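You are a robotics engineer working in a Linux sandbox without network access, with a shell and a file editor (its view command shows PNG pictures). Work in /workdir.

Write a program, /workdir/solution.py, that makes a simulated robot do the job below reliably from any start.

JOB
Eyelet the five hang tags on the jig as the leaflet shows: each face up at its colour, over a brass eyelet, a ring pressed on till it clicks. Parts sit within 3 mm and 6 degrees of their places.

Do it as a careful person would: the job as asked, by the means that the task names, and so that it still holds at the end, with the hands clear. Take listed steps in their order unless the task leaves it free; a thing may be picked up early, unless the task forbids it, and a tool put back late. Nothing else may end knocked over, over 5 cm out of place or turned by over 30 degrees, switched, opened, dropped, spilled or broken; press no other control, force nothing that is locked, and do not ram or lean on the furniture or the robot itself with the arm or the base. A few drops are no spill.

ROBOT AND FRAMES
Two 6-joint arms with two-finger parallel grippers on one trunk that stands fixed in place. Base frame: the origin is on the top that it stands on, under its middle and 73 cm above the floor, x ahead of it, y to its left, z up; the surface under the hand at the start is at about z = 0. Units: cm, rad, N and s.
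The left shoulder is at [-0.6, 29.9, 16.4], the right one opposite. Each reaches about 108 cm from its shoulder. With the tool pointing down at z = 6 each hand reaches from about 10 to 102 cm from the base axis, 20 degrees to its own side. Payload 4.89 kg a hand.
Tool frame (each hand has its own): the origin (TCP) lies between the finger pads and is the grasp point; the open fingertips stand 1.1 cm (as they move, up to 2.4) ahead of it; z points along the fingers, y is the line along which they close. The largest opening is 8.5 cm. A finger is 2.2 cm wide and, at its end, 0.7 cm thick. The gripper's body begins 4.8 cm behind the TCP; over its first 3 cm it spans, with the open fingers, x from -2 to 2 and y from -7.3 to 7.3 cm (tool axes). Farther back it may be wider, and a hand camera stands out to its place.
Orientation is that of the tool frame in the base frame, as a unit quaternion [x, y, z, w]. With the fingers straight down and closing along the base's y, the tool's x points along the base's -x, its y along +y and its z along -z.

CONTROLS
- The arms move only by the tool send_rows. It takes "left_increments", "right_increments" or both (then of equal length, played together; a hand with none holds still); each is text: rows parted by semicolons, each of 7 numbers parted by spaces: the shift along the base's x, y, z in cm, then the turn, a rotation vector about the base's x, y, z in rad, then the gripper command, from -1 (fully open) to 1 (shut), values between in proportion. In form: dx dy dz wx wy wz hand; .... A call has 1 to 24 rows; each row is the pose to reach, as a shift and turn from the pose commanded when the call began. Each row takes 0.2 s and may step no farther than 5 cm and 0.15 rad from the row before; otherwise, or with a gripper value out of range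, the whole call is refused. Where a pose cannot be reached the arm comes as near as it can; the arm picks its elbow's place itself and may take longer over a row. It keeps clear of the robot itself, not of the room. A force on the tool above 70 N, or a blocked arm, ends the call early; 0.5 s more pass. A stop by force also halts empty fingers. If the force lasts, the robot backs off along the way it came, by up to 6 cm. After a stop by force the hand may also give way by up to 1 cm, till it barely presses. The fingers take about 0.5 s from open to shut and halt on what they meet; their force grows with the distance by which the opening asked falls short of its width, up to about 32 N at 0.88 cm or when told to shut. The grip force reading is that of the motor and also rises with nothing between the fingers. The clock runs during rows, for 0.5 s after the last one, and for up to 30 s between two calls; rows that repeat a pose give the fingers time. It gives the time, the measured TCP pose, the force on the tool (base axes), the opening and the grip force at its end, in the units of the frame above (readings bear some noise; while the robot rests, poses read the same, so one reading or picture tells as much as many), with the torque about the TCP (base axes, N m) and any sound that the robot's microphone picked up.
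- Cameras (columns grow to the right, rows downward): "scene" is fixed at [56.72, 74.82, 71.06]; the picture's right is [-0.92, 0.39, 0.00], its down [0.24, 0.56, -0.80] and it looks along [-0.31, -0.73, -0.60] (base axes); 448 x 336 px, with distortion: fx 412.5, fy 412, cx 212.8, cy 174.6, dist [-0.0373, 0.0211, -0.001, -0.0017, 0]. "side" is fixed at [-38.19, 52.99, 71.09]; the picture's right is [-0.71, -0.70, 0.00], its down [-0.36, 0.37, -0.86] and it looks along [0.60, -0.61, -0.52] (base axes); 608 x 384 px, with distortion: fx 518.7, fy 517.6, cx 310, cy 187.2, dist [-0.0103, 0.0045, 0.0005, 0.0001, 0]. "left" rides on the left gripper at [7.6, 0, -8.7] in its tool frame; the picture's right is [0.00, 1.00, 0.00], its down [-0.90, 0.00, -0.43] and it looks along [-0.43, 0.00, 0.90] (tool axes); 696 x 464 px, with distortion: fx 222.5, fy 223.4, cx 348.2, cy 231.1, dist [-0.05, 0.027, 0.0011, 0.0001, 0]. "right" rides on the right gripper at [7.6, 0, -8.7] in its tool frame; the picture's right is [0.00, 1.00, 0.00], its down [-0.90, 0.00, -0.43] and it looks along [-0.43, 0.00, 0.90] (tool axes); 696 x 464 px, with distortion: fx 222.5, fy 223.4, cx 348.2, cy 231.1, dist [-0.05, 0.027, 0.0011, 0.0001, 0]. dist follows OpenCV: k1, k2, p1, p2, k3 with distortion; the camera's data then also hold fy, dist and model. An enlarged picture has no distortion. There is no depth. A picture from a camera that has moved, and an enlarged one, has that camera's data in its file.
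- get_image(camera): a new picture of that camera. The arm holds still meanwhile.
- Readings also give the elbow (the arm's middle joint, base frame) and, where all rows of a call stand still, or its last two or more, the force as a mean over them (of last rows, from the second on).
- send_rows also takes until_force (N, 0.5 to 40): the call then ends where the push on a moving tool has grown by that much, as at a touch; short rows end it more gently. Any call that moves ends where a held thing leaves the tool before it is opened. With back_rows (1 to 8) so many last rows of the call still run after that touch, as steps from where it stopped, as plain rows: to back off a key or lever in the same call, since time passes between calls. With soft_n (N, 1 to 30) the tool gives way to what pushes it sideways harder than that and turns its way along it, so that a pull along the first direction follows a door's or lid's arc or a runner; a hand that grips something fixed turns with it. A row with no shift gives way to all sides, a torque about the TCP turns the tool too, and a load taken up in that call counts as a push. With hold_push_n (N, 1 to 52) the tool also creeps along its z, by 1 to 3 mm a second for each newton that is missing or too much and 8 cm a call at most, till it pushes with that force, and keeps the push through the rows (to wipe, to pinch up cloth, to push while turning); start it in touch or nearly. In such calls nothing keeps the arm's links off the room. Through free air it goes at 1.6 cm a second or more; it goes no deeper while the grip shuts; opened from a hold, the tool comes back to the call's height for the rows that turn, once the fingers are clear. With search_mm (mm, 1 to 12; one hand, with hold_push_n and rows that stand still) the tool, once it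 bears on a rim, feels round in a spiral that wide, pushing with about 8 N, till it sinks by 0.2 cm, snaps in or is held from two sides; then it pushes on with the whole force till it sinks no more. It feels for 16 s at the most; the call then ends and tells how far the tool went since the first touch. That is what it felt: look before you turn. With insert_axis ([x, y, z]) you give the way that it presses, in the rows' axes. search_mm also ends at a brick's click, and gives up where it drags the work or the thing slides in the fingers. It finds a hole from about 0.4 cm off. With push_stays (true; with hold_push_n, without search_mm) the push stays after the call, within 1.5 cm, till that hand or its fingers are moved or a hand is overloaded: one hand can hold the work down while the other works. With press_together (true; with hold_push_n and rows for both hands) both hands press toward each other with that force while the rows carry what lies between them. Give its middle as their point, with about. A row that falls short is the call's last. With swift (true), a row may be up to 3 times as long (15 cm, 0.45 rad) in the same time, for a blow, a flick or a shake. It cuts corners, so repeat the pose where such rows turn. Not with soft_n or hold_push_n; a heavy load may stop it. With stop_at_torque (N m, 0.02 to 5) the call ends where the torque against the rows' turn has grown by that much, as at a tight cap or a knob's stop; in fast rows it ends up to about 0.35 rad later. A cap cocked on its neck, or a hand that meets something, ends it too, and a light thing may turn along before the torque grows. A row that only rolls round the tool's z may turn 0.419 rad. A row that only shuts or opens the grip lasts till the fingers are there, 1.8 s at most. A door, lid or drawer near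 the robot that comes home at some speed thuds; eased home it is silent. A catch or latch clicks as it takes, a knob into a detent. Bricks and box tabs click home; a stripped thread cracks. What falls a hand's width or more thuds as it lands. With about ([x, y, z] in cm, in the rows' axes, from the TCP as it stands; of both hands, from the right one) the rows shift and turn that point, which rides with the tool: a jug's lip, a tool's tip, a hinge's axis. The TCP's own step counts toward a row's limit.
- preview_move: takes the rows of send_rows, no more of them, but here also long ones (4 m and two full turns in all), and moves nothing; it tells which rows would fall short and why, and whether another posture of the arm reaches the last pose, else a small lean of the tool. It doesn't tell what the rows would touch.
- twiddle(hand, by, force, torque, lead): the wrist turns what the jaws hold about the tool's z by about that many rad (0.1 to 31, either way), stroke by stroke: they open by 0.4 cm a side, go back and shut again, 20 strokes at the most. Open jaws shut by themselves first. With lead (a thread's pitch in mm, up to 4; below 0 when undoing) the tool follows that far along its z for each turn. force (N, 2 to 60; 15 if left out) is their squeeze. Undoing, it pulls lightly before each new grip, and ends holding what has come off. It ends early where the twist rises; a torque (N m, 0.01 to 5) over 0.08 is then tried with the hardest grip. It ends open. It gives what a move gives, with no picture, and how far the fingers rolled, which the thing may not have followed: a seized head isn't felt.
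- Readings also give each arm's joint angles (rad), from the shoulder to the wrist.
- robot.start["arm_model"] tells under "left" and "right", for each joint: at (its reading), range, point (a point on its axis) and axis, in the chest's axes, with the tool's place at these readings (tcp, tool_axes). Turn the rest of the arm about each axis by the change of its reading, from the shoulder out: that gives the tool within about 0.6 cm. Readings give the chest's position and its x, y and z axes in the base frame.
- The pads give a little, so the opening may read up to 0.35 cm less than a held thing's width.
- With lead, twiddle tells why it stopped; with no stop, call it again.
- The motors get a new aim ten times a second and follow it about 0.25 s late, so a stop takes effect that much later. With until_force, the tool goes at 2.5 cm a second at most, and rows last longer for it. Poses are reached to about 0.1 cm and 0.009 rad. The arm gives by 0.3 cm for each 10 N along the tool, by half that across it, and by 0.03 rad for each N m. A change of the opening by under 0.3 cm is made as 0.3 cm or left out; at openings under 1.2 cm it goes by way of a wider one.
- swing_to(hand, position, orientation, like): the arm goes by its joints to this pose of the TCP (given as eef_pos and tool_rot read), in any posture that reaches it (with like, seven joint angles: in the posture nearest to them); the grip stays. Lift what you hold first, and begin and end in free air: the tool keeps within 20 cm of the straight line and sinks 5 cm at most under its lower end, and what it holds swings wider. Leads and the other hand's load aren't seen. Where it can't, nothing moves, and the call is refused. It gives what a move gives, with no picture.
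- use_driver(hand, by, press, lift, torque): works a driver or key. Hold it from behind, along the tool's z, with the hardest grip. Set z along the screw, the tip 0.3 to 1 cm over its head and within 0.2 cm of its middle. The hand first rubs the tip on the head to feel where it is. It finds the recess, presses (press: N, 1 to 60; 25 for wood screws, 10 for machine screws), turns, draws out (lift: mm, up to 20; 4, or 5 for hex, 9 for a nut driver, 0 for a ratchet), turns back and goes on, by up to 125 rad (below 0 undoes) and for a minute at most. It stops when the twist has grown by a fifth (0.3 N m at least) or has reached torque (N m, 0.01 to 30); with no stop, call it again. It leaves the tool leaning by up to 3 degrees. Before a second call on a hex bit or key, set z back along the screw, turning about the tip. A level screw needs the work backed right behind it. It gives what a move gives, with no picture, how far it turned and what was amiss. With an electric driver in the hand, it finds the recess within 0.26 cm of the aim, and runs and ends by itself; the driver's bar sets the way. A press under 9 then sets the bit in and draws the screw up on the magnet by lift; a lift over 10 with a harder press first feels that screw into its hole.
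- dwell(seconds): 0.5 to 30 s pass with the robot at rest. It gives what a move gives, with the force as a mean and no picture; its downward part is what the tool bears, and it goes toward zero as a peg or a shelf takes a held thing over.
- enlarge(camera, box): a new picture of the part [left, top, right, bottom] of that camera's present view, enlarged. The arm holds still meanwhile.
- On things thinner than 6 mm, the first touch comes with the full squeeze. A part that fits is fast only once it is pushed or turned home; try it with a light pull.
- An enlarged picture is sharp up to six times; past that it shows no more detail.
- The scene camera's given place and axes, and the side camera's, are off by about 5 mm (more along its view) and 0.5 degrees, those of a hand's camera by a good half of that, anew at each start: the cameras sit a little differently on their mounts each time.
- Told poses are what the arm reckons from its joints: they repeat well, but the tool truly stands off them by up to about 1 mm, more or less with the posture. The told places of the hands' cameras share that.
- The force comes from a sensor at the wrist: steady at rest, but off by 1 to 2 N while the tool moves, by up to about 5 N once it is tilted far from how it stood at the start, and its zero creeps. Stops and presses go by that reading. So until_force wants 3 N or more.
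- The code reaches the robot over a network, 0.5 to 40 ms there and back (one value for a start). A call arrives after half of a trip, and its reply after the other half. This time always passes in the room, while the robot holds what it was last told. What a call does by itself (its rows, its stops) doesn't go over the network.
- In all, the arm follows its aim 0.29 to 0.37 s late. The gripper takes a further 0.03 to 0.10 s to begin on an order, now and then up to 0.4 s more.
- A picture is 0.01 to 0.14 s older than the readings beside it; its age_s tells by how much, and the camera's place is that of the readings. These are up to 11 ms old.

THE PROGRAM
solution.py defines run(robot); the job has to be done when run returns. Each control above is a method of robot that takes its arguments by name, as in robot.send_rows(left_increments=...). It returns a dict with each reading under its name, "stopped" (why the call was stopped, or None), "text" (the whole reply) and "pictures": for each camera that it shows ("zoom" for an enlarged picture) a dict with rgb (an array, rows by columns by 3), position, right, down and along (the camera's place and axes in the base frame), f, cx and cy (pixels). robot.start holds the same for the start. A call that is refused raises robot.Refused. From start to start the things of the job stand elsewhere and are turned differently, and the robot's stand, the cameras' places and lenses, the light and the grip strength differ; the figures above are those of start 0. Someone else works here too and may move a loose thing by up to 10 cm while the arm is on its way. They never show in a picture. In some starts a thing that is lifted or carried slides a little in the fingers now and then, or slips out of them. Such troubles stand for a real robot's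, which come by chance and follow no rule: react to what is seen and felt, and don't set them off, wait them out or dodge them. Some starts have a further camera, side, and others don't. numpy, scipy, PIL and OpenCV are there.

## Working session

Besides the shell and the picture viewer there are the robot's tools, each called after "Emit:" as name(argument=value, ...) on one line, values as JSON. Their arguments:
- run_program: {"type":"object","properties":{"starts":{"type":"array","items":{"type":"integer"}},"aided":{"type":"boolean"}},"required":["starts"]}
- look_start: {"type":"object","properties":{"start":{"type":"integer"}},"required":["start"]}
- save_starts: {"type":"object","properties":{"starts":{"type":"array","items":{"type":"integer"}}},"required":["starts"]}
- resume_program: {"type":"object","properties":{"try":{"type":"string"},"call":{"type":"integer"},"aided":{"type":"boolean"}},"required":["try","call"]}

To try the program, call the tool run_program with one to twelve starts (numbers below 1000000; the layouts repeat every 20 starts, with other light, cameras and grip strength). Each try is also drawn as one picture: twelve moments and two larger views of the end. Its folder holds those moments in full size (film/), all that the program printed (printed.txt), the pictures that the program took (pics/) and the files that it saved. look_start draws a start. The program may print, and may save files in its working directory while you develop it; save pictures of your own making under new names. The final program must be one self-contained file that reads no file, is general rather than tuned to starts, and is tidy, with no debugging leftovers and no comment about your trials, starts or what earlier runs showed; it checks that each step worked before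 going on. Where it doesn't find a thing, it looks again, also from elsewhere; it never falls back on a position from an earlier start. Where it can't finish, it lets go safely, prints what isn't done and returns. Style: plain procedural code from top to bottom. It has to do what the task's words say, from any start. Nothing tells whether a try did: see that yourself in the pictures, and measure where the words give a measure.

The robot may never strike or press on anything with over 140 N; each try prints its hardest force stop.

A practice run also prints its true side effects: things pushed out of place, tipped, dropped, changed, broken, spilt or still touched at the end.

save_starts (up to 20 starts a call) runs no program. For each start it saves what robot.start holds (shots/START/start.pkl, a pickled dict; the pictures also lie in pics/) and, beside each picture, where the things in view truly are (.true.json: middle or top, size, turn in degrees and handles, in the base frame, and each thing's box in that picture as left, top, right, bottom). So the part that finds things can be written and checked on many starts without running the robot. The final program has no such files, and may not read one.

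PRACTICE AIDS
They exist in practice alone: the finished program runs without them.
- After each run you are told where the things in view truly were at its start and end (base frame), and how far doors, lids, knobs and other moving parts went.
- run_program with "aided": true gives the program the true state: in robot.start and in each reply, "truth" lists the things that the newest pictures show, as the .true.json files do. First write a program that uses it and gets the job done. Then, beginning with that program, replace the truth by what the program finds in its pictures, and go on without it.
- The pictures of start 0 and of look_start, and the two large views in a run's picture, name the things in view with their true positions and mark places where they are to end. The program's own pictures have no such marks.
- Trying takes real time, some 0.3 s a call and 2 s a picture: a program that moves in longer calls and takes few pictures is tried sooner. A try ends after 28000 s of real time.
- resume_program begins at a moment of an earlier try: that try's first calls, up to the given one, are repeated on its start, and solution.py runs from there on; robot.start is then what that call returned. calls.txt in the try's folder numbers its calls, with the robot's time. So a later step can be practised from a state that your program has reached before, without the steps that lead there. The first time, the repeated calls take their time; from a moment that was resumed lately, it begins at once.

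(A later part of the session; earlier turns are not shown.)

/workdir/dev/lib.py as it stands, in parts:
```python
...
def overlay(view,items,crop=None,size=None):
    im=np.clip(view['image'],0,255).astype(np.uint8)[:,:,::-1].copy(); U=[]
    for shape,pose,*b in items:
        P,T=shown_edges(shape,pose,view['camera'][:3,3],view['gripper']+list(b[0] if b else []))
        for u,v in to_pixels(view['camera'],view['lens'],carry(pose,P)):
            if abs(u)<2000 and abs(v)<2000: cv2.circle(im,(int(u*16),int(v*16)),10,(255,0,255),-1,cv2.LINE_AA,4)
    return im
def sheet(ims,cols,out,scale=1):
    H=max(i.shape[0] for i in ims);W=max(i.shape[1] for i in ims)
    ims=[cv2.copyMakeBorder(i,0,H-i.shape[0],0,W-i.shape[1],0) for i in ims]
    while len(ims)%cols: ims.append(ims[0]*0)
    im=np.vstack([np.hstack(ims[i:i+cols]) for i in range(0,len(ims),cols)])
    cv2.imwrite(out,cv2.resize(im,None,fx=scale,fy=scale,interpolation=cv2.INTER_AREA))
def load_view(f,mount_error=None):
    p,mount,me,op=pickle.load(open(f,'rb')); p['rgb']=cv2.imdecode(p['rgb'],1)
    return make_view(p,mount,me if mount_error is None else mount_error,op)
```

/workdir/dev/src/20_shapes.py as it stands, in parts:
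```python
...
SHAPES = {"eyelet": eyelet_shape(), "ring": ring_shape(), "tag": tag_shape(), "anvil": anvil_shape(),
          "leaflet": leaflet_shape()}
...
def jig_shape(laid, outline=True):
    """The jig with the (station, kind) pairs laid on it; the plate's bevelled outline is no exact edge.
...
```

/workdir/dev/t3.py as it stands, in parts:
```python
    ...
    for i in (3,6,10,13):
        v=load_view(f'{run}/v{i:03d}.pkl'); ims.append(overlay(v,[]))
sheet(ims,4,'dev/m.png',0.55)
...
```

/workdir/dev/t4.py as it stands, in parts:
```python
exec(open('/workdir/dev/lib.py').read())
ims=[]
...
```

```bash
cd /workdir; cut -c1-330 runs/009_start0/log.txt | grep -v '^suspects' | awk '/^thread/{n++} n>=2' | head -150
```

```text
thread  eyelet 0.046 [ 0.022 -0.001  0.047 -0.002  0.001 -0.002]
   c146 t145.6 r n3 [24.56  4.23  6.11] err [0. 0. 0.] F [0.0, 1.8, 0.7] w 1.95 0.1   
   c147 t147.3 r n5 [24.56  4.23 11.11] err [-0.03  0.01  0.02] F [-0.2, 1.6, 0.0] w 1.95 0.0   
   c150 t151.6 r n18 [ 40.55 -37.24  31.04] err [-0.04 -0.04  0.02] F [-0.4, 1.1, 0.9] w 1.95 0.0   
   c151 t153.2 r n5 [ 38. -44.  35.] err [-0.01 -0.01 -0.01] F [0.1, 0.7, 0.6] w 1.95 0.0   
      preview no left <[15.12 -5.59  5.05] [ 2.793 -1.278  0.224]> 48 left hand would fall short: row 20, 21, 22, 23, 24 (row 20: joint 6 at its end (1 is at the shoulder); short by 0.6 cm and 0.785 rad; another posture of the arm reaches the last pose)
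      preview no left <[15.12 -5.59  5.05] [ 2.793 -1.278  0.224]> 53 left hand would fall short: row 19, 20, 21, 22, 23, 24 (row 19: joint 6 at its end (1 is at the shoulder); short by 0.4 cm and 0.332 rad; another posture of the arm reaches the last pose)
      preview no left <[15.12 -5.59  5.05] [ 2.793 -1.278  0.224]> 48 left hand would fall short: row 20, 21, 22, 23, 24 (row 20: joint 6 at its end (1 is at the shoulder); short by 0.6 cm and 0.785 rad; another posture of the arm reaches the last pose)
      preview no left <[15.12 -5.59  5.05] [ 2.793 -1.278  0.224]> 53 left hand would fall short: row 19, 20, 21, 22, 23, 24 (row 19: joint 6 at its end (1 is at the shoulder); short by 0.4 cm and 0.332 rad; another posture of the arm reaches the last pose)
      preview no left <[15.08 -5.56  5.14] [ 2.716 -1.243  0.424]> 48 left hand would fall short: row 20, 21, 22, 23, 24 (row 20: joint 6 at its end (1 is at the shoulder); short by 0.6 cm and 0.75 rad; another posture of the arm reaches the last pose)
      preview no left <[15.08 -5.56  5.14] [ 2.716 -1.243  0.424]> 54 left hand would fall short: row 19, 20, 21, 22, 23, 24 (row 19: joint 6 at its end (1 is at the shoulder); short by 0.3 cm and 0.314 rad; another posture of the arm reaches the last pose)
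      preview no left <[15.08 -5.56  5.14] [ 2.716 -1.243  0.424]> 48 left hand would fall short: row 20, 21, 22, 23, 24 (row 20: joint 6 at its end (1 is at the shoulder); short by 0.6 cm and 0.75 rad; another posture of the arm reaches the last pose)
      preview no left <[15.08 -5.56  5.14] [ 2.716 -1.243  0.424]> 54 left hand would fall short: row 19, 20, 21, 22, 23, 24 (row 19: joint 6 at its end (1 is at the shoulder); short by 0.3 cm and 0.314 rad; another posture of the arm reaches the last pose)
      preview no left <[14.92 -5.36  5.16] [ 2.629 -1.204  0.615]> 49 left hand would fall short: row 19, 20, 21, 22, 23, 24 (row 19: joint 6 at its end (1 is at the shoulder); short by 0.9 cm and 0.803 rad; another posture of the arm reaches the last pose)
      preview no left <[14.92 -5.36  5.16] [ 2.629 -1.204  0.615]> 49 left hand would fall short: row 19, 20, 21, 22, 23, 24 (row 19: joint 6 at its end (1 is at the shoulder); short by 0.9 cm and 0.803 rad; another posture of the arm reaches the last pose)
      preview no left <[14.92 -5.36  5.16] [ 2.629 -1.204  0.615]> 55 left hand would fall short: row 18, 19, 20, 21, 22, 23, 24 (row 18: joint 6 at its end (1 is at the shoulder); short by 0.3 cm and 0.419 rad; another posture of the arm reaches the last pose)
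      preview no right <[26.23 28.41  3.39] [-0.081  3.133  0.001]> 29 right hand would fall short: row 22, 23, 24 (row 22: the arm would meet the other arm; short by 3.8 cm and 0.0 rad; no clear posture reaches the last pose from here; it does with the tool turned by [-0.035, 0.524, 0.0] rad about the base axes)
      preview no right <[26.23 28.41  3.39] [-0.081  3.133  0.001]> 43 right hand would fall short: row 23, 24 (row 23: the arm would meet the other arm; short by 5.3 cm and 0.052 rad; no clear posture reaches the last pose from here; it does with the tool turned by [-0.035, 0.524, 0.0] rad about the base axes)
      preview no right <[26.23 28.41  3.39] [-0.081  3.133  0.001]> 28 right hand would fall short: row 23, 24 (row 23: the arm would meet the other arm; short by 8.2 cm and 0.0 rad; no clear posture reaches the last pose from here; it does with the tool turned by [-0.035, 0.524, 0.0] rad about the base axes)
      preview no right <[26.23 28.41  3.39] [-0.081  3.133  0.001]> 42 right hand would fall short: row 24 (row 24: the arm would meet the other arm; short by 13.2 cm and 0.0 rad; no clear posture reaches the last pose from here; it does with the tool turned by [-0.035, 0.524, 0.0] rad about the base axes)
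      preview no right <[26.23 28.41  3.39] [-3.14  -0.081 -0.011]> 43 right hand would fall short: row 23, 24 (row 23: the arm would meet the other arm; short by 3.4 cm and 3.334 rad; no clear posture reaches the last pose from here; it does with the tool turned by [0.262, 0.017, 0.0] rad about the base axes)
      preview no right <[26.23 28.41  3.39] [-3.14  -0.081 -0.011]> 38 right hand would fall short: row 23, 24 (row 23: joint 6 at its end (1 is at the shoulder); short by 0.6 cm and 1.117 rad; no clear posture reaches the last pose from here; it does with the tool turned by [0.262, 0.017, 0.0] rad about the base axes)
      preview no right <[26.23 28.41  3.39] [-3.14  -0.081 -0.011]> 42 right hand would fall short: row 23, 24 (row 23: joint 6 at its end (1 is at the shoulder); short by 1.2 cm and 1.117 rad; no clear posture reaches the last pose from here; it does with the tool turned by [0.262, 0.017, 0.0] rad about the base axes)
      preview no left <[14.69 -5.1   5.14] [ 2.531 -1.159  0.797]> 51 left hand would fall short: row 20, 21, 22, 23, 24 (row 20: joint 6 at its end (1 is at the shoulder); short by 0.5 cm and 0.681 rad; another posture of the arm reaches the last pose)
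      preview no left <[14.69 -5.1   5.14] [ 2.531 -1.159  0.797]> 51 left hand would fall short: row 20, 21, 22, 23, 24 (row 20: joint 6 at its end (1 is at the shoulder); short by 0.5 cm and 0.681 rad; another posture of the arm reaches the last pose)
      preview no left <[14.69 -5.1   5.14] [ 2.531 -1.159  0.797]> 58 left hand would fall short: row 18, 19, 20, 21, 22, 23, 24 (row 18: joint 6 at its end (1 is at the shoulder); short by 0.4 cm and 0.401 rad; another posture of the arm reaches the last pose)
      preview no right <[26.26 28.41  3.53] [ 0.077 -2.998  0.005]> 29 right hand would fall short: row 22, 23, 24 (row 22: the arm would meet the other arm; short by 1.8 cm and 0.0 rad; no clear posture reaches the last pose from here; it does with the tool turned by [-0.017, 0.262, 0.0] rad about the base axes)
      preview no right <[26.26 28.41  3.53] [ 0.077 -2.998  0.005]> 42 right hand would fall short: row 23, 24 (row 23: the arm would meet the other arm; short by 3.0 cm and 0.035 rad; no clear posture reaches the last pose from here; it does with the tool turned by [-0.017, 0.262, 0.0] rad about the base axes)
      preview no right <[26.26 28.41  3.53] [ 0.077 -2.998  0.005]> 28 right hand would fall short: row 23, 24 (row 23: the arm would meet the other arm; short by 4.3 cm and 0.0 rad; no clear posture reaches the last pose from here; it does with the tool turned by [-0.017, 0.262, 0.0] rad about the base axes)
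      preview no right <[26.26 28.41  3.53] [ 0.077 -2.998  0.005]> 40 right hand would fall short: row 24 (row 24: the arm would meet the other arm; short by 9.4 cm and 0.0 rad; no clear posture reaches the last pose from here; it does with the tool turned by [-0.017, 0.262, 0.0] rad about the base axes)
      preview no right <[26.19 28.41  3.53] [-0.077  2.983  0.006]> 29 right hand would fall short: row 22, 23, 24 (row 22: the arm would meet the other arm; short by 5.5 cm and 0.0 rad; no clear posture reaches the last pose from here; it does with the tool turned by [0.349, 0.384, 0.052] rad about the base axes)
      preview no right <[26.19 28.41  3.53] [-0.077  2.983  0.006]> 45 right hand would fall short: row 22, 23, 24 (row 22: the arm would meet the other arm; short by 0.4 cm and 0.0 rad; no clear posture reaches the last pose from here; it does with the tool turned by [0.349, 0.384, 0.052] rad about the base axes)
      preview no right <[26.19 28.41  3.53] [-0.077  2.983  0.006]> 28 right hand would fall short: row 23, 24 (row 23: the arm would meet the other arm; short by 11.1 cm and 0.0 rad; no clear posture reaches the last pose from here; it does with the tool turned by [0.349, 0.384, 0.052] rad about the base axes)
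      preview no right <[26.19 28.41  3.53] [-0.077  2.983  0.006]> 43 right hand would fall short: row 24 (row 24: the arm would meet the other arm; short by 16.2 cm and 0.0 rad; no clear posture reaches the last pose from here; it does with the tool turned by [0.349, 0.384, 0.052] rad about the base axes)
      preview no right <[26.19 28.41  3.53] [-3.127 -0.08  -0.246]> 44 right hand would fall short: row 23, 24 (row 23: the arm would meet the other arm; short by 3.4 cm and 3.334 rad; no clear posture reaches the last pose from here; it does with the tool turned by [-0.017, 0.262, 0.0] rad about the base axes)
      preview no right <[26.19 28.41  3.53] [-3.127 -0.08  -0.246]> 38 right hand would fall short: row 23, 24 (row 23: joint 6 at its end (1 is at the shoulder); short by 0.6 cm and 1.134 rad; no clear posture reaches the last pose from here; it does with the tool turned by [-0.017, 0.262, 0.0] rad about the base axes)
      preview no right <[26.19 28.41  3.53] [-3.127 -0.08  -0.246]> 43 right hand would fall short: row 23, 24 (row 23: joint 6 at its end (1 is at the shoulder); short by 1.2 cm and 1.134 rad; no clear posture reaches the last pose from here; it does with the tool turned by [-0.017, 0.262, 0.0] rad about the base axes)
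      preview no right <[26.26 28.41  3.53] [ 3.129  0.081 -0.224]> 43 right hand would fall short: row 23 (row 23: the arm would meet the other arm; short by 3.5 cm and 3.334 rad; another posture of the arm reaches the last pose)
      preview no right <[26.26 28.41  3.53] [ 3.129  0.081 -0.224]> 38 right hand would fall short: row 23, 24 (row 23: joint 6 at its end (1 is at the shoulder); short by 0.7 cm and 1.1 rad; another posture of the arm reaches the last pose)
      preview no right <[26.26 28.41  3.53] [ 3.129  0.081 -0.224]> 41 right hand would fall short: row 22, 23, 24 (row 22: joint 6 at its end (1 is at the shoulder); short by 1.2 cm and 1.082 rad; another posture of the arm reaches the last pose)
      preview no right <[26.31 28.41  3.62] [ 0.073 -2.848  0.011]> 29 right hand would fall short: row 24 (row 24: the arm would meet the other arm; short by 5.2 cm and 0.0 rad; no clear posture reaches the last pose from here; it does with the tool turned by [-0.192, 0.175, 0.052] rad about the base axes)
      preview no right <[26.31 28.41  3.62] [ 0.073 -2.848  0.011]> 42 right hand would fall short: row 24 (row 24: the arm would meet the other arm; short by 5.1 cm and 0.0 rad; no clear posture reaches the last pose from here; it does with the tool turned by [-0.192, 0.175, 0.052] rad about the base axes)
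      preview no right <[26.31 28.41  3.62] [ 0.073 -2.848  0.011]> 28 right hand would fall short: row 24 (row 24: the arm would meet the other arm; short by 5.1 cm and 0.0 rad; no clear posture reaches the last pose from here; it does with the tool turned by [-0.192, 0.175, 0.052] rad about the base axes)
      preview no right <[26.31 28.41  3.62] [ 0.073 -2.848  0.011]> 41 right hand would fall short: row 24 (row 24: the arm would meet the other arm; short by 5.2 cm and 0.0 rad; no clear posture reaches the last pose from here; it does with the tool turned by [-0.192, 0.175, 0.052] rad about the base axes)
      preview no right <[26.14 28.4   3.62] [-0.073  2.833  0.012]> 30 right hand would fall short: row 22, 23, 24 (row 22: the arm would meet the other arm; short by 3.4 cm and 0.017 rad; no clear posture reaches the last pose from here; it does with the tool turned by [0.506, 0.035, 0.157] rad about the base axes)
      preview no right <[26.14 28.4   3.62] [-0.073  2.833  0.012]> 46 right hand would fall short: row 22, 23, 24 (row 22: the arm would meet the other arm; short by 1.4 cm and 0.017 rad; no clear posture reaches the last pose from here; it does with the tool turned by [0.506, 0.035, 0.157] rad about the base axes)
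      preview no right <[26.14 28.4   3.62] [-0.073  2.833  0.012]> 29 right hand would fall short: row 23, 24 (row 23: the arm would meet the other arm; short by 13.4 cm and 0.0 rad; no clear posture reaches the last pose from here; it does with the tool turned by [0.506, 0.035, 0.157] rad about the base axes)
      preview no right <[26.14 28.4   3.62] [-0.073  2.833  0.012]> 45 right hand would fall short: row 24 (row 24: the arm would meet the other arm; short by 18.4 cm and 0.0 rad; no clear posture reaches the last pose from here; it does with the tool turned by [0.506, 0.035, 0.157] rad about the base axes)
      preview no right <[26.14 28.4   3.62] [-3.096 -0.08  -0.479]> 45 right hand would fall short: row 23, 24 (row 23: the arm would meet the other arm; short by 3.4 cm and 3.351 rad; no clear posture reaches the last pose from here; it does with the tool turned by [0.506, 0.035, 0.157] rad about the base axes)
      preview no right <[26.14 28.4   3.62] [-3.096 -0.08  -0.479]> 38 right hand would fall short: row 23, 24 (row 23: joint 6 at its end (1 is at the shoulder); short by 0.6 cm and 1.134 rad; no clear posture reaches the last pose from here; it does with the tool turned by [0.506, 0.035, 0.157] rad about the base axes)
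      preview no right <[26.14 28.4   3.62] [-3.096 -0.08  -0.479]> 44 right hand would fall short: row 23, 24 (row 23: joint 6 at its end (1 is at the shoulder); short by 1.2 cm and 1.134 rad; no clear posture reaches the last pose from here; it does with the tool turned by [0.506, 0.035, 0.157] rad about the base axes)
      preview no right <[26.31 28.41  3.62] [ 3.1    0.08  -0.457]> 43 right hand would fall short: row 23 (row 23: the arm would meet the other arm; short by 3.4 cm and 3.368 rad; another posture of the arm reaches the last pose)
      preview no right <[26.31 28.41  3.62] [ 3.1    0.08  -0.457]> 38 right hand would fall short: row 23, 24 (row 23: joint 6 at its end (1 is at the shoulder); short by 0.6 cm and 1.065 rad; another posture of the arm reaches the last pose)
      preview no right <[26.31 28.41  3.62] [ 3.1    0.08  -0.457]> 42 right hand would fall short: row 23, 24 (row 23: joint 6 at its end (1 is at the shoulder); short by 1.2 cm and 1.065 rad; another posture of the arm reaches the last pose)
      preview no right <[14.92 -5.36  5.16] [ 2.629 -1.204  0.615]> 51 right hand would fall short: row 16, 17, 18, 19, 20, 21, 22, 23, 24 (row 16: the arm would meet the other arm; short by 3.8 cm and 0.175 rad; another posture of the arm reaches the last pose)
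   c208 t158.7 r n18 [42.58  4.9  16.56] err [-0.02  0.08 -0.05] F [0.3, 0.0, 1.1] w 6.16 0.1   
   c209 t161.5 r n11 [26.57 28.43  8.65] err [ 0.01  0.01 -0.  ] F [0.3, 0.5, 1.6] w 6.16 0.0   
< truncated lines 59-81 >
...nd (1 is at the shoulder); short by 0.3 cm and 0.384 rad; another posture of the arm reaches the last pose)
      preview no left <[26.29 35.63  3.41] [ 3.115  0.054 -0.241]> 28 left hand would fall short: row 22, 23, 24 (row 22: joint 6 at its end (1 is at the shoulder); short by 0.2 cm and 0.401 rad; another posture of the arm reaches the last pose)
      preview no left <[26.29 35.63  3.41] [ 3.115  0.054 -0.241]> 50 left hand would fall short: row 23, 24 (row 23: joint 6 at its end (1 is at the shoulder); short by 0.3 cm and 0.384 rad; another posture of the arm reaches the last pose)
      preview no left <[26.34 35.63  3.5 ] [ 3.086  0.051 -0.474]> 29 left hand would fall short: row 22 (row 22: the arm would meet the robot's body; short by 1.7 cm and 3.526 rad; another posture of the arm reaches the last pose)
      preview no left <[26.34 35.63  3.5 ] [ 3.086  0.051 -0.474]> 50 left hand would fall short: row 23 (row 23: the arm would meet the robot's body; short by 2.1 cm and 3.176 rad; another posture of the arm reaches the last pose)
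      preview no left <[26.34 35.63  3.5 ] [ 3.086  0.051 -0.474]> 28 left hand would fall short: row 22, 23, 24 (row 22: joint 6 at its end (1 is at the shoulder); short by 0.1 cm and 0.384 rad; another posture of the arm reaches the last pose)
      preview no left <[26.34 35.63  3.5 ] [ 3.086  0.051 -0.474]> 49 left hand would fall short: row 23, 24 (row 23: joint 6 at its end (1 is at the shoulder); short by 0.3 cm and 0.367 rad; another posture of the arm reaches the last pose)
      preview no right <[26.25 35.62  3.27] [ 0.056 -3.136  0.022]> 46 right hand would fall short: row 22, 23, 24 (row 22: the arm would meet the other arm; short by 2.7 cm and 0.035 rad; no clear posture reaches the last pose from here; it does with the tool turned by [-0.017, 0.524, 0.0] rad about the base axes)
      preview no right <[26.25 35.62  3.27] [ 0.056 -3.136  0.022]> 31 right hand would fall short: row 23, 24 (row 23: the arm would meet the other arm; short by 4.5 cm and 0.0 rad; no clear posture reaches the last pose from here; it does with the tool turned by [-0.017, 0.524, 0.0] rad about the base axes)
      preview no right <[26.25 35.62  3.27] [ 0.056 -3.136  0.022]> 44 right hand would fall short: row 24 (row 24: the arm would meet the other arm; short by 9.8 cm and 0.0 rad; no clear posture reaches the last pose from here; it does with the tool turned by [-0.017, 0.524, 0.0] rad about the base axes)
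      preview no right <[26.25 35.62  3.27] [ 3.127  0.055 -0.007]> 45 right hand would fall short: row 23, 24 (row 23: the arm would meet the other arm; short by 4.0 cm and 3.805 rad; another posture of the arm reaches the last pose)
      preview no right <[26.25 35.62  3.27] [ 3.127  0.055 -0.007]> 44 right hand would fall short: row 23, 24 (row 23: joint 6 at its end (1 is at the shoulder); short by 1.3 cm and 1.169 rad; another posture of the arm reaches the last pose)
      preview no right <[26.29 35.63  3.41] [ 0.051 -2.986  0.025]> 31 right hand would fall short: row 23, 24 (row 23: the arm would meet the other arm; short by 1.5 cm and 0.0 rad; no clear posture reaches the last pose from here; it does with the tool turned by [-0.017, 0.262, 0.0] rad about the base axes)
      preview no right <[26.29 35.63  3.41] [ 0.051 -2.986  0.025]> 45 right hand would fall short: row 23, 24 (row 23: the arm would meet the other arm; short by 5.1 cm and 0.052 rad; no clear posture reaches the last pose from here; it does with the tool turned by [-0.017, 0.262, 0.0] rad about the base axes)
      preview no right <[26.29 35.63  3.41] [ 0.051 -2.986  0.025]> 31 right hand would fall short: row 23, 24 (row 23: the arm would meet the other arm; short by 1.6 cm and 0.0 rad; no clear posture reaches the last pose from here; it does with the tool turned by [-0.017, 0.262, 0.0] rad about the base axes)
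      preview no right <[26.29 35.63  3.41] [ 0.051 -2.986  0.025]> 44 right hand would fall short: row 24 (row 24: the arm would meet the other arm; short by 6.7 cm and 0.0 rad; no clear posture reaches the last pose from here; it does with the tool turned by [-0.017, 0.262, 0.0] rad about the base axes)
      preview no right <[26.21 35.62  3.41] [-0.055  2.996 -0.017]> 47 right hand would fall short: row 22, 23, 24 (row 22: the arm would meet the other arm; short by 5.3 cm and 0.052 rad; no clear posture reaches the last pose from here; it does with the tool turned by [-0.017, 0.524, 0.0] rad about the base axes)
      preview no right <[26.21 35.62  3.41] [-0.055  2.996 -0.017]> 31 right hand would fall short: row 23, 24 (row 23: the arm would meet the other arm; short by 7.0 cm and 0.0 rad; no clear posture reaches the last pose from here; it does with the tool turned by [-0.017, 0.524, 0.0] rad about the base axes)
      preview no right <[26.21 35.62  3.41] [-0.055  2.996 -0.017]> 45 right hand would fall short: row 24 (row 24: the arm would meet the other arm; short by 12.3 cm and 0.0 rad; no clear posture reaches the last pose from here; it does with the tool turned by [-0.017, 0.524, 0.0] rad about the base axes)
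      preview no right <[26.21 35.62  3.41] [3.122 0.057 0.227]> 46 right hand would fall short: row 23, 24 (row 23: the arm would meet the other arm; short by 5.3 cm and 5.044 rad; no clear posture reaches the last pose from here; it does with the tool turned by [-0.192, 0.175, -0.035] rad about the base axes)
      preview no right <[26.21 35.62  3.41] [3.122 0.057 0.227]> 40 right hand would fall short: row 23, 24 (row 23: joint 6 at its end (1 is at the shoulder); short by 0.7 cm and 1.187 rad; no clear posture reaches the last pose from here; it does with the tool turned by [-0.192, 0.175, -0.035] rad about the base axes)
      preview no right <[26.21 35.62  3.41] [3.122 0.057 0.227]> 44 right hand would fall short: row 23, 24 (row 23: joint 6 at its end (1 is at the shoulder); short by 1.3 cm and 1.187 rad; no clear posture reaches the last pose from here; it does with the tool turned by [-0.192, 0.175, -0.035] rad about the base axes)
      preview no right <[26.29 35.63  3.41] [ 3.115  0.054 -0.241]> 46 right hand would fall short: row 23, 24 (row 23: the arm would meet the other arm; short by 3.8 cm and 3.822 rad; another posture of the arm reaches the last pose)
      preview no right <[26.29 35.63  3.41] [ 3.115  0.054 -0.241]> 44 right hand would fall short: row 23, 24 (row 23: joint 6 at its end (1 is at the shoulder); short by 1.3 cm and 1.152 rad; another posture of the arm reaches the last pose)
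      preview no right <[26.34 35.63  3.5 ] [ 0.047 -2.836  0.027]> 31 right hand would fall short: row 22, 23 (row 22: the arm would meet the other arm; short by 1.7 cm and 0.0 rad; another posture of the arm reaches the last pose)
      preview no right <[26.34 35.63  3.5 ] [ 0.047 -2.836  0.027]> 45 right hand would fall short: row 23, 24 (row 23: the arm would meet the other arm; short by 1.1 cm and 0.017 rad; another posture of the arm reaches the last pose)
      preview no right <[26.34 35.63  3.5 ] [ 0.047 -2.836  0.027]> 30 right hand would fall short: row 22, 23, 24 (row 22: the arm would meet the other arm; short by 1.1 cm and 0.0 rad; another posture of the arm reaches the last pose)
      preview no right <[26.34 35.63  3.5 ] [ 0.047 -2.836  0.027]> 43 right hand would fall short: row 23, 24 (row 23: the arm would meet the other arm; short by 1.7 cm and 0.017 rad; another posture of the arm reaches the last pose)
      preview no right <[26.16 35.62  3.5 ] [-0.053  2.846 -0.012]> 49 right hand would fall short: row 21, 22, 23, 24 (row 21: the arm would meet the other arm; short by 0.4 cm and 0.0 rad; no clear posture reaches the last pose from here)
      preview no right <[26.16 35.62  3.5 ] [-0.053  2.846 -0.012]> 31 right hand would fall short: row 23, 24 (row 23: the arm would meet the other arm; short by 9.5 cm and 0.0 rad; no clear posture reaches the last pose from here)
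      preview no right <[26.16 35.62  3.5 ] [-0.053  2.846 -0.012]> 47 right hand would fall short: row 24 (row 24: the arm would meet the other arm; short by 14.9 cm and 0.0 rad; no clear posture reaches the last pose from here)
      preview no right <[26.16 35.62  3.5 ] [3.098 0.058 0.461]> 47 right hand would fall short: row 23, 24 (row 23: the arm would meet the other arm; short by 5.5 cm and 5.271 rad; no clear posture reaches the last pose from here; it does with the tool turned by [-0.017, 0.262, 0.0] rad about the base axes)
      preview no right <[26.16 35.62  3.5 ] [3.098 0.058 0.461]> 39 right hand would fall short: row 23, 24 (row 23: joint 6 at its end (1 is at the shoulder); short by 0.7 cm and 1.187 rad; no clear posture reaches the last pose from here; it does with the tool turned by [-0.017, 0.262, 0.0] rad about the base axes)
      preview no right <[26.16 35.62  3.5 ] [3.098 0.058 0.461]> 45 right hand would fall short: row 23, 24 (row 23: joint 6 at its end (1 is at the shoulder); short by 1.3 cm and 1.187 rad; no clear posture reaches the last pose from here; it does with the tool turned by [-0.017, 0.262, 0.0] rad about the base axes)
      preview no right <[26.34 35.63  3.5 ] [ 3.086  0.051 -0.474]> 45 right hand would fall short: row 23, 24 (row 23: the arm would meet the other arm; short by 3.9 cm and 3.805 rad; another posture of the arm reaches the last pose)
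      preview no right <[26.34 35.63  3.5 ] [ 3.086  0.051 -0.474]> 44 right hand would fall short: row 23, 24 (row 23: the arm would meet the other arm; short by 1.2 cm and 1.134 rad; another posture of the arm reaches the last pose)
      preview no right <[26.59 35.64  3.53] [ 0.043 -2.687  0.03 ]> 31 right hand would fall short: row 23, 24 (row 23: the arm would meet the other arm; short by 3.2 cm and 0.017 rad; another posture of the arm reaches the last pose)
      preview no right <[26.59 35.64  3.53] [ 0.043 -2.687  0.03 ]> 45 right hand would fall short: row 23, 24 (row 23: the arm would meet the other arm; short by 1.8 cm and 0.017 rad; another posture of the arm reaches the last pose)
      preview no right <[26.59 35.64  3.53] [ 0.043 -2.687  0.03 ]> 30 right hand would fall short: row 22, 23, 24 (row 22: the arm would meet the other arm; short by 1.7 cm and 0.0 rad; another posture of the arm reaches the last pose)
      preview no right <[26.59 35.64  3.53] [ 0.043 -2.687  0.03 ]> 43 right hand would fall short: row 23, 24 (row 23: the arm would meet the other arm; short by 3.4 cm and 0.035 rad; another posture of the arm reaches the last pose)
      preview no right <[25.91 35.61  3.53] [3.058 0.059 0.692]> 48 right hand would fall short: row 22, 23, 24 (row 22: the arm would meet the other arm; short by 2.4 cm and 0.017 rad; no clear posture reaches the last pose from here; it does with the tool turned by [-0.017, 0.524, 0.0] rad about the base axes)
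      preview no right <[25.91 35.61  3.53] [3.058 0.059 0.692]> 39 right hand would fall short: row 23, 24 (row 23: joint 6 at its end (1 is at the shoulder); short by 0.7 cm and 1.187 rad; no clear posture reaches the last pose from here; it does with the tool turned by [-0.017, 0.524, 0.0] rad about the base axes)
      preview no right <[25.91 35.61  3.53] [3.058 0.059 0.692]> 47 right hand would fall short: row 23, 24 (row 23: joint 6 at its end (1 is at the shoulder); short by 1.3 cm and 1.187 rad; no clear posture reaches the last pose from here; it does with the tool turned by [-0.017, 0.524, 0.0] rad about the base axes)
      preview no right <[26.59 35.64  3.53] [ 3.039  0.049 -0.703]> 46 right hand would fall short: row 23, 24 (row 23: the arm would meet the other arm; short by 3.8 cm and 3.822 rad; another posture of the arm reaches the last pose)
      preview no right <[26.59 35.64  3.53] [ 3.039  0.049 -0.703]> 44 right hand would fall short: row 23, 24 (row 23: the arm would meet the other arm; short by 2.1 cm and 2.112 rad; another posture of the arm reaches the last pose)
      preview no right <[24.45  3.32  5.16] [ 2.53  -1.158  0.788]> 66 right hand would fall short: row 17, 18, 19, 20, 21, 22, 23, 24 (row 17: the arm would meet the other arm; short by 0.4 cm and 0.017 rad; another posture of the arm reaches the last pose)
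   c282 t202.8 r n18 [ 25.67 -16.45  26.32] err [-0.06 -0.03 -0.03] F [0.1, 0.4, 1.1] w 6.24 0.0   
   c283 t207.0 r n18 [25.88 15.97  9.5 ] err [ 0.01  0.05 -0.05] F [1.0, 0.0, 2.2] w 6.24 0.0   
   c284 t209.2 r n8 [26.94 35.65  8.5 ] err [-0.05 -0.   -0.01] F [0.9, 0.6, 2.4] w 6.24 0.0   
tag v044 0.951 <[27.21 35.49  1.48] [-0.011 -0.001  0.036]> [0.951 0.685]
   c286 t210.4 r n2 [26.89 35.5   6.49] err [ 0.05 -0.03  0.02] F [1.0, 0.7, 1.9] w 5.25 0.1   
   c287 t211.8 r n3 [26.89 35.5   4.99] err [-0.05  0.    0.05] F [0.6, 0.8, 2.3] w 5.25 0.1 {'until_force': 6.0}  
   c288 t214.8 r n12 [26.89 35.5   3.49] err [-0.06 -0.02  0.04] F [0.4, 0.9, 2.2] w 5.25 0.0 {'until_force': 4.0}  
   c289 t216.2 r n3 [26.87 35.49  3.51] err [-0.03 -0.01  0.04] F [0.7, 0.6, 2.5] w 4.19 26.0   
   c290 t217.8 r n5 [26.86 35.49  8.52] err [ 0.02  0.   -0.01] F [0.6, 0.7, 1.6] w 4.19 25.5   
      preview no right <[24.49  3.28  5.2 ] [ 2.54  -1.151  0.78 ]> 25 right hand would fall short: row 2, 3, 4, 5, 6, 7, 8, 9, 10, 11, 12, 13, 14, 15, 16, 17, 18, 19, 20, 21, 22, 23, 24 (row 2: the arm would meet the other arm; short by 0.7 cm and 0.035 rad; another posture of the arm reaches the last pose)
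   c293 t222.1 r n18 [ 16.53 -12.6    9.62] err [-0.03 -0.04 -0.  ] F [0.9, 0.8, 2.0] w 4.19 25.7   
   c294 t226.3 r n18 [ 29.03 -17.14  10.21] err [0.04 0.04 0.02] F [-0.4, 1.5, -0.2] w 4.19 25.2   
   c295 t229.0 r n10 [18.35  1.94 10.21] err [-0.01  0.   -0.02] F [-0.7, 1.0, -0.7] w 4.19 26.1   
grip tag v045 0.936 <[18.18  2.22  8.13] [ 0.077 -0.04   2.282]> [ 0.018 -0.017 -0.009  0.001 -0.074  0.001] [0.701 0.936]
jig v046 0.893 <[26.74  0.68  2.09] [-0.002 -0.003  0.714]> [0.893 0.893 0.189 0.085]
seat eyelet v047 0.749 <[24.27  3.5   2.9 ] [-0.006 -0.002  2.286]> [ 0.006 -0.021  0.009  0.     0.001  0.   ]
   c299 t231.6 r n7 [24.39  3.31  7.39] err [ 0.03 -0.   -0.08] F [-0.5, 1.6, -0.1] w 4.19 25.8   
   c300 t232.8 r n2 [24.4   3.31  6.59] err [0.03 0.01 0.03] F [-0.6, 1.5, -0.1] w 4.19 25.4 {'until_force': 6.0}  
   c301 t235.8 r n12 [24.41  3.31  5.04] err [0.01 0.   0.16] F [-0.6, 0.8, 3.0] w 4.19 25.4 {'until_force': 4.0}  
thread  tag 0.012 [ 0.013  0.001  0.012 -0.001 -0.001  0.001]
   c302 t237.2 r n3 [24.41  3.31  5.09] err [-0.01  0.   -0.07] F [-0.5, 1.7, -0.5] w 4.93 0.1   
   c303 t238.8 r n5 [24.41  3.31 10.07] err [-0.02 -0.01 -0.02] F [-0.7, 1.5, -1.1] w 4.93 0.0   
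   c307 t243.6 r n18 [ 39.35 -22.1    9.6 ] err [0.06 0.   0.02] F [-0.5, 0.7, 0.9] w 4.13 0.1   
   c308 t245.4 r n6 [ 42.21 -29.4    8.27] err [-0.04 -0.   -0.  ] F [-0.4, 0.6, 1.2] w 4.13 0.0   
ring v049 0.803 <[ 42.18 -29.43   0.56] [-0.  0. -0.]>
```

```bash
cd /workdir; grep -v -e '^suspects' -e 'preview no' runs/009_start0/log.txt | awk '/^thread/{n++} n>=5' | cut -c1-420 | head -14; echo ......; grep -v -e '^suspects' -e 'preview no' runs/009_start0/log.txt | awk '/^thread/{n++} n>=6' | grep -e '^   c' -e thread | cut -c1-330; grep -e '^grip' -e '^seat' -e '^thread' runs/009_start0/log.txt | cut -c1-200
```

```text
thread  ring 0.056 [ 0.003  0.014  0.056  0.004 -0.004 -0.   ]
   c323 t265.9 r n8 [14.51 -4.87  5.79] err [ 0.    0.07 -0.19] F [-3.8, -2.4, 15.6] w 2.08 25.1 {'hold_push_n': 15}  
t angles: [-0.494, -0.483, 0.0, 1.922, 1.44, 1.569, -0.492]
left_elbow: [-11.08, 32.0, 54.01]
right_eef_pos: [14.51, -4.8, 5.6]
right_tool_rot: [-0.528, 0.849, -0.004, -0.005]
right_force: [-3.8, -2.4, 15.6]
right_mean force: [-3.8, -1.96, 14.12]
right_ft_torque: [-0.11, -0.17, -0.02]
right_width: 2.08
right_grasp_force: 25.1
right_joint angles: [0.99, -0.007, 0.0, 2.41, 2.388, 1.574, -0.122]
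right_elbow: [5.2, -41.91, 58.89]
right joints allow a turn about the tool's z of: [3.142, -2.793]
......
thread  ring 0.063 [ 0.031  0.044  0.063 -0.002 -0.003  0.   ]
   c346 t299.2 r n8 [24.26  3.53  6.2 ] err [-0.02  0.09 -0.13] F [-3.3, 0.3, 14.6] w 2.21 28.3 {'hold_push_n': 15}  
   c347 t301.5 r n8 [24.25  3.56  6.15] err [-0.04  0.06 -0.44] F [-8.1, -2.6, 32.3] w 2.21 28.5 {'hold_push_n': 30}  {'heard': 'snap'}
   c348 t303.7 r n8 [24.21  3.62  5.71] err [-0.01  0.01 -0.03] F [-10.6, -3.5, 49.8] w 2.21 27.4 {'hold_push_n': 50}  
   c349 t306.0 r n3 [24.21  3.62  5.7 ] err [ 0.   -0.    0.06] F [-0.4, 0.4, 0.8] w 2.88 0.1   
   c350 t307.6 r n5 [24.21  3.62 10.72] err [-0.01 -0.21 -1.95] F [0.0, 0.6, 0.5] w 2.88 0.1   
grip eyelet v030 0.743 <[14.5  -4.81  7.87] [-0.006 -0.001  1.107]> [ 0.035 -0.014 -0.014  0.002  0.003 -0.   ] [0.743 0.738]
seat anvil v032 0.787 <[14.52 -4.78  2.9 ] [-0.007  0.006  2.284]> [-0.002  0.009  0.005 -0.     0.001 -0.   ]
thread  eyelet 0.109 [0.021 0.029 0.109 0.002 0.    0.   ]
grip eyelet v035 0.907 <[24.19  3.52  7.91] [-0.008  0.008  1.105]> [ 0.027 -0.01   0.002  0.003  0.003 -0.   ] [0.907 0.907]
seat anvil v037 0.904 <[24.21  3.5   2.97] [-0.011  0.     2.284]> [ 0.025  0.006  0.008 -0.     0.    -0.   ]
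thread  eyelet 0.046 [ 0.022 -0.001  0.047 -0.002  0.001 -0.002]
grip tag v040 0.894 <[16.74  0.96  8.15] [ 0.051 -0.034  2.286]> [ 0.007 -0.003 -0.035 -0.001 -0.051  0.006] [0.894 0.894]
seat eyelet v042 0.815 <[14.56 -4.79  2.96] [-0.004  0.003  2.283]> [0.004 0.026 0.001 0.001 0.    0.   ]
thread  tag -0.043 [ 0.025 -0.015 -0.043  0.    -0.002  0.003]
grip tag v045 0.936 <[18.18  2.22  8.13] [ 0.077 -0.04   2.282]> [ 0.018 -0.017 -0.009  0.001 -0.074  0.001] [0.701 0.936]
seat eyelet v047 0.749 <[24.27  3.5   2.9 ] [-0.006 -0.002  2.286]> [ 0.006 -0.021  0.009  0.     0.001  0.   ]
thread  tag 0.012 [ 0.013  0.001  0.012 -0.001 -0.001  0.001]
grip ring v050 0.668 <[14.65 -4.72  8.59] [ 0.006 -0.021  1.114]> [ 0.194 -0.007  0.394 -0.004 -0.016 -0.   ] [0.337 0.668]
seat eyelet v052 0.800 <[14.56 -4.76  2.98] [0.004 0.001 2.285]> [-0.013  0.035  0.025  0.    -0.    -0.   ]
thread  ring 0.056 [ 0.003  0.014  0.056  0.004 -0.004 -0.   ]
grip ring v055 0.652 <[24.31  3.64  8.26] [ 0.018 -0.015  1.104]> [ 0.086 -0.01  -0.045  0.001 -0.02   0.   ] [0.651 0.652]
seat eyelet v057 0.799 <[24.24  3.5   2.99] [0.002 0.009 2.281]> [ 0.015 -0.081  0.013  0.    -0.     0.   ]
thread  ring 0.063 [ 0.031  0.044  0.063 -0.002 -0.003  0.   ]
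```

```bash
cd /workdir; grep -E '^   c32[0-9]' runs/009_start0/log.txt | cut -c1-220; cat > dev/show.py <<'EOF'
# show.py run out cols scale filter...  : overlays of the noted fits
exec(open('/workdir/dev/lib.py').read())
def notes(run):
    f=open(run+'/notes.pkl','rb'); N=[]
    while True:
        try: N.append(pickle.load(f))
        except Exception: return N
if __name__=='__main__':
    run,cols,sc=sys.argv[1],int(sys.argv[2]),float(sys.argv[3]); N=notes(run); ims=[]
    for a in sys.argv[4:]:
        ids=[int(a)] if a.isdigit() else [n[1] for n in N if n[0].startswith(a) and n[1] is not None]
        for i in dict.fromkeys(ids):
            v=load_view(f'{run}/v{i:03d}.pkl'); items=[]; txt='v%d'%i
            for w,j,x in N:
                k=w.split()[-1]
                if j==i and (k in SHAPES or k=='jig') and len(x)>1 and isinstance(x[1],np.ndarray):
                    items.append((SHAPES[k] if k in SHAPES else jig_shape(()),x[1])); txt+=' %s %.2f'%(w,x[0])
            im=overlay(v,items); cv2.putText(im,txt,(5,22),0,0.8,(0,255,255),2); ims.append(im)
    sheet(ims,cols,'/workdir/dev/m.png',sc)
EOF
python3 dev/show.py runs/009_start0 4 0.6 grip 52 57 53 58 47 42
```

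```text
   c320 t259.9 r n4 [14.51 -4.88  7.73] err [0.04 0.01 0.03] F [-0.2, 0.2, 1.0] w 2.08 25.4   
   c321 t261.1 r n2 [14.51 -4.88  6.93] err [ 0.03  0.   -0.01] F [-0.3, 0.3, 1.0] w 2.08 25.2 {'until_force': 6.0}  
   c322 t263.7 r n10 [14.51 -4.88  5.58] err [0.   0.01 0.21] F [-0.2, 0.0, 0.6] w 2.08 25.2 {'until_force': 4.0} stopped in row 10 (right hand): the force on the tool changed by as much as was asked; the 
   c323 t265.9 r n8 [14.51 -4.87  5.79] err [ 0.    0.07 -0.19] F [-3.8, -2.4, 15.6] w 2.08 25.1 {'hold_push_n': 15}  
   c324 t268.2 r n8 [14.51 -4.8   5.6 ] err [-0.01 -0.01 -0.02] F [-8.4, -1.7, 29.7] w 2.08 25.1 {'hold_push_n': 30}  
   c325 t270.4 r n8 [14.51 -4.8   5.59] err [-0.02  0.   -0.04] F [-12.4, -6.2, 50.1] w 2.08 25.3 {'hold_push_n': 50}  
   c326 t273.1 r n3 [14.5  -4.8   5.58] err [ 0.03 -0.01  0.18] F [-0.2, 0.4, 0.6] w 2.91 0.1   
   c327 t274.8 r n5 [14.51 -4.8  10.64] err [-0.01 -0.05 -1.76] F [-0.2, 0.1, 0.2] w 2.91 0.0   
```

View /workdir/dev/m.png

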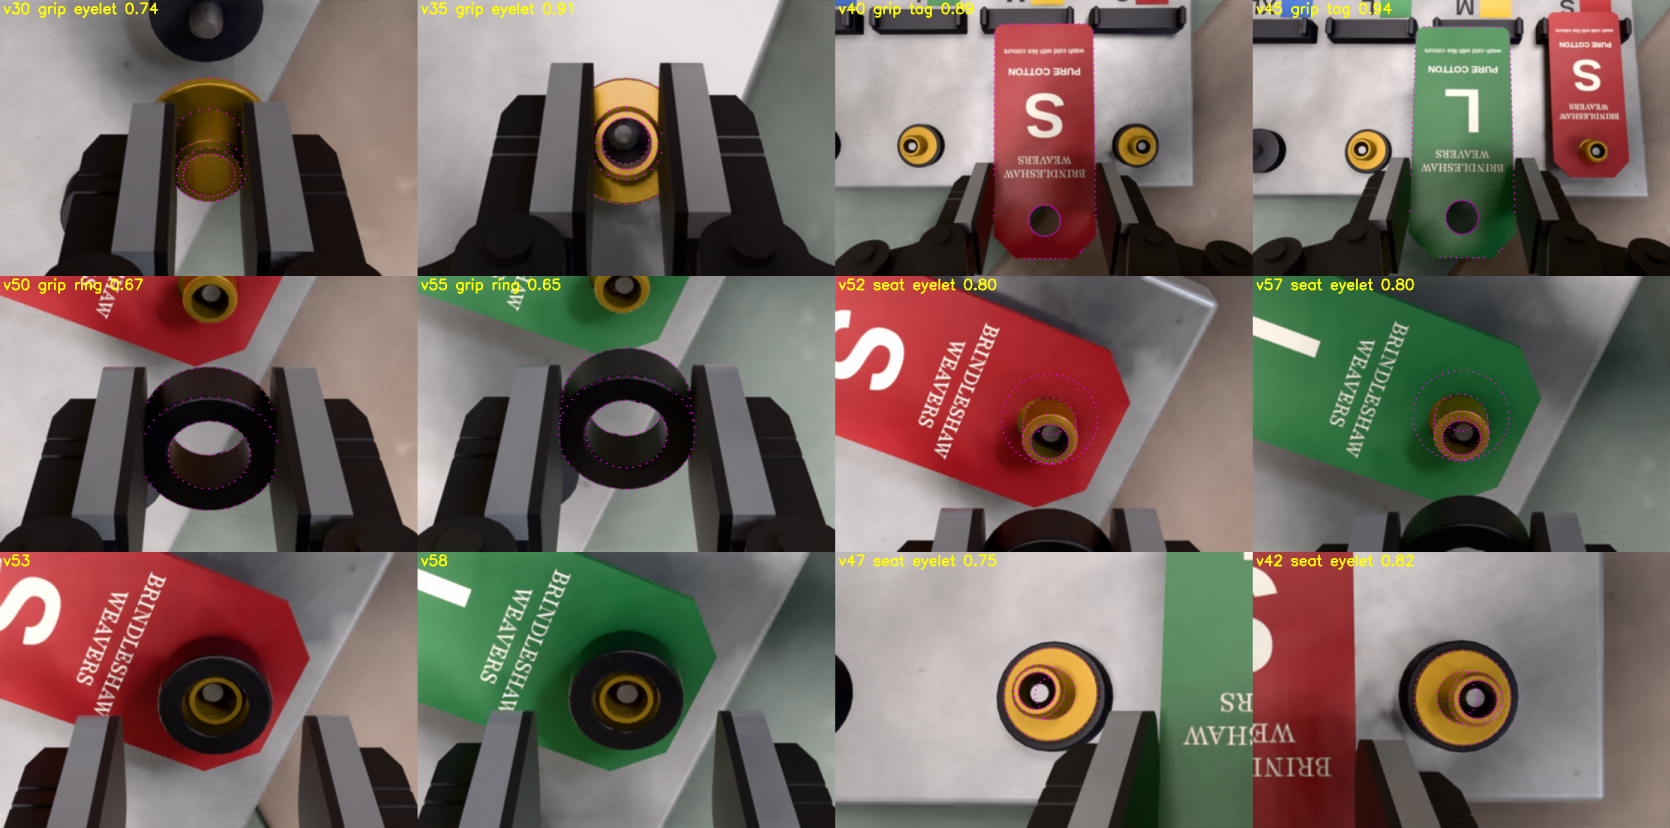

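```bash
cd /workdir; grep -E -A14 '^ring v049' runs/009_start0/log.txt | grep -v 'preview no' | cut -c1-200;  grep -E -A12 '^ring v054' runs/009_start0/log.txt | grep -v 'preview no' | cut -c1-200; grep -E '^(eyelet|ring) v' runs/009_start0/log.txt | cut -c1-80
```

```text
ring v049 0.803 <[ 42.18 -29.43   0.56] [-0.  0. -0.]>
colour  ring [30.302 28.846 26.452] [0.061 0.049]
   c310 t246.5 r n2 [ 42.18 -29.43   6.27] err [ 0.02  0.04 -0.03] F [-0.1, 0.4, 0.9] w 3.12 0.0   
   c311 t247.9 r n3 [ 42.18 -29.43   4.77] err [-0.02 -0.03 -0.05] F [-0.1, 0.3, 1.1] w 3.12 0.1 {'until_force': 6.0}  
   c312 t250.7 r n11 [ 42.18 -29.43   3.27] err [ 0.02 -0.03  0.04] F [-0.3, 0.2, 1.0] w 3.12 0.2 {'until_force': 4.0}  
   c313 t252.2 r n3 [ 42.19 -29.44   3.28] err [ 0.01 -0.01  0.03] F [-0.5, 0.3, 1.0] w 2.08 25.1   
   c314 t253.8 r n5 [ 42.19 -29.44   8.29] err [-0.03  0.01 -0.01] F [-0.7, -0.1, 0.1] w 2.08 25.0   
   c316 t258.0 r n18 [14.58 -4.85 10.99] err [-0.02 -0.   -0.05] F [0.0, 0.2, 0.7] w 2.08 25.0   
grip ring v050 0.668 <[14.65 -4.72  8.59] [ 0.006 -0.021  1.114]> [ 0.194 -0.007  0.394 -0.004 -0.016 -0.   ] [0.337 0.668]
jig v051 0.874 <[26.72  0.76  2.1 ] [ 0.    -0.     0.714]> [0.874 0.874 0.038 0.244]
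seat eyelet v052 0.800 <[14.56 -4.76  2.98] [0.004 0.001 2.285]> [-0.013  0.035  0.025  0.    -0.    -0.   ]
   c320 t259.9 r n4 [14.51 -4.88  7.73] err [0.04 0.01 0.03] F [-0.2, 0.2, 1.0] w 2.08 25.4   
   c321 t261.1 r n2 [14.51 -4.88  6.93] err [ 0.03  0.   -0.01] F [-0.3, 0.3, 1.0] w 2.08 25.2 {'until_force': 6.0}  
   c322 t263.7 r n10 [14.51 -4.88  5.58] err [0.   0.01 0.21] F [-0.2, 0.0, 0.6] w 2.08 25.2 {'until_force': 4.0} stopped in row 10 (right hand): the force on the tool changed by as much as was asked;
thread  ring 0.056 [ 0.003  0.014  0.056  0.004 -0.004 -0.   ]
ring v054 0.759 <[ 41.6  -21.81   0.57] [ 0.  0. -0.]>
colour  ring [34.051 32.12  28.77 ] [0.077 0.064]
   c333 t279.9 r n2 [ 41.6  -21.81   6.28] err [ 0.02  0.02 -0.04] F [-0.2, 0.6, 0.7] w 3.12 0.1   
   c334 t281.4 r n3 [ 41.6  -21.81   4.78] err [ 0.04 -0.    0.01] F [-0.2, 0.3, 1.4] w 3.12 0.0 {'until_force': 6.0}  
   c335 t284.4 r n12 [ 41.6  -21.81   3.28] err [-0.01 -0.01 -0.01] F [-0.5, 0.4, 1.3] w 3.12 0.1 {'until_force': 4.0}  
   c336 t285.8 r n3 [ 41.6  -21.81   3.28] err [ 0.   -0.01  0.  ] F [0.3, 0.0, 1.6] w 2.21 27.8   
   c337 t287.4 r n5 [ 41.6  -21.81   8.28] err [ 0.    0.01 -0.06] F [-0.1, 0.4, 0.2] w 2.21 27.7   
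   c339 t291.3 r n16 [24.26  3.57 11.01] err [ 0.02 -0.01  0.02] F [-0.1, 0.3, 0.8] w 2.21 27.9   
grip ring v055 0.652 <[24.31  3.64  8.26] [ 0.018 -0.015  1.104]> [ 0.086 -0.01  -0.045  0.001 -0.02   0.   ] [0.651 0.652]
jig v056 0.811 <[26.67  0.74  2.18] [-0.005  0.006  0.71 ]> [0.811 0.811 0.430 0.199]
seat eyelet v057 0.799 <[24.24  3.5   2.99] [0.002 0.009 2.281]> [ 0.015 -0.081  0.013  0.    -0.     0.   ]
   c343 t293.3 r n4 [24.24  3.5   8.14] err [ 0.   -0.03  0.02] F [-0.2, 0.4, 1.4] w 2.21 27.4   
   c344 t294.4 r n2 [24.23  3.49  7.34] err [-0.01 -0.02 -0.02] F [0.0, 0.5, 1.3] w 2.21 27.1 {'until_force': 6.0}  
eyelet v017 0.883 <[ 26.3  -22.44   0.13] [0. 0. 0.]>
eyelet v018 0.887 <[ 17.23 -36.14   0.58] [ 0. -0.  0.]>
eyelet v019 0.824 <[ 23.77 -18.51   0.21] [-0.  0.  0.]>
eyelet v020 0.888 <[ 26.62 -32.8    0.14] [ 0. -0.  0.]>
ring v021 0.884 <[ 42.21 -29.4    0.57] [-0. -0. -0.]>
ring v022 0.870 <[ 41.6  -21.8    0.57] [ 0. -0. -0.]>
ring v023 0.757 <[ 32.26 -28.     0.86] [-0.  0. -0.]>
ring v024 0.802 <[ 29.88 -18.47   0.77] [-0. -0. -0.]>
ring v025 0.853 <[ 32.71 -39.38   0.63] [-0. -0. -0.]>
eyelet v028 0.857 <[ 16.28 -23.79   0.16] [-0.  0.  0.]>
eyelet v029 0.836 <[ 26.31 -22.53   0.6 ] [-0.  0.  0.]>
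eyelet v034 0.775 <[ 17.16 -36.12   0.66] [-0. -0. -0.]>
ring v049 0.803 <[ 42.18 -29.43   0.56] [-0.  0. -0.]>
ring v054 0.759 <[ 41.6  -21.81   0.57] [ 0.  0. -0.]>
```

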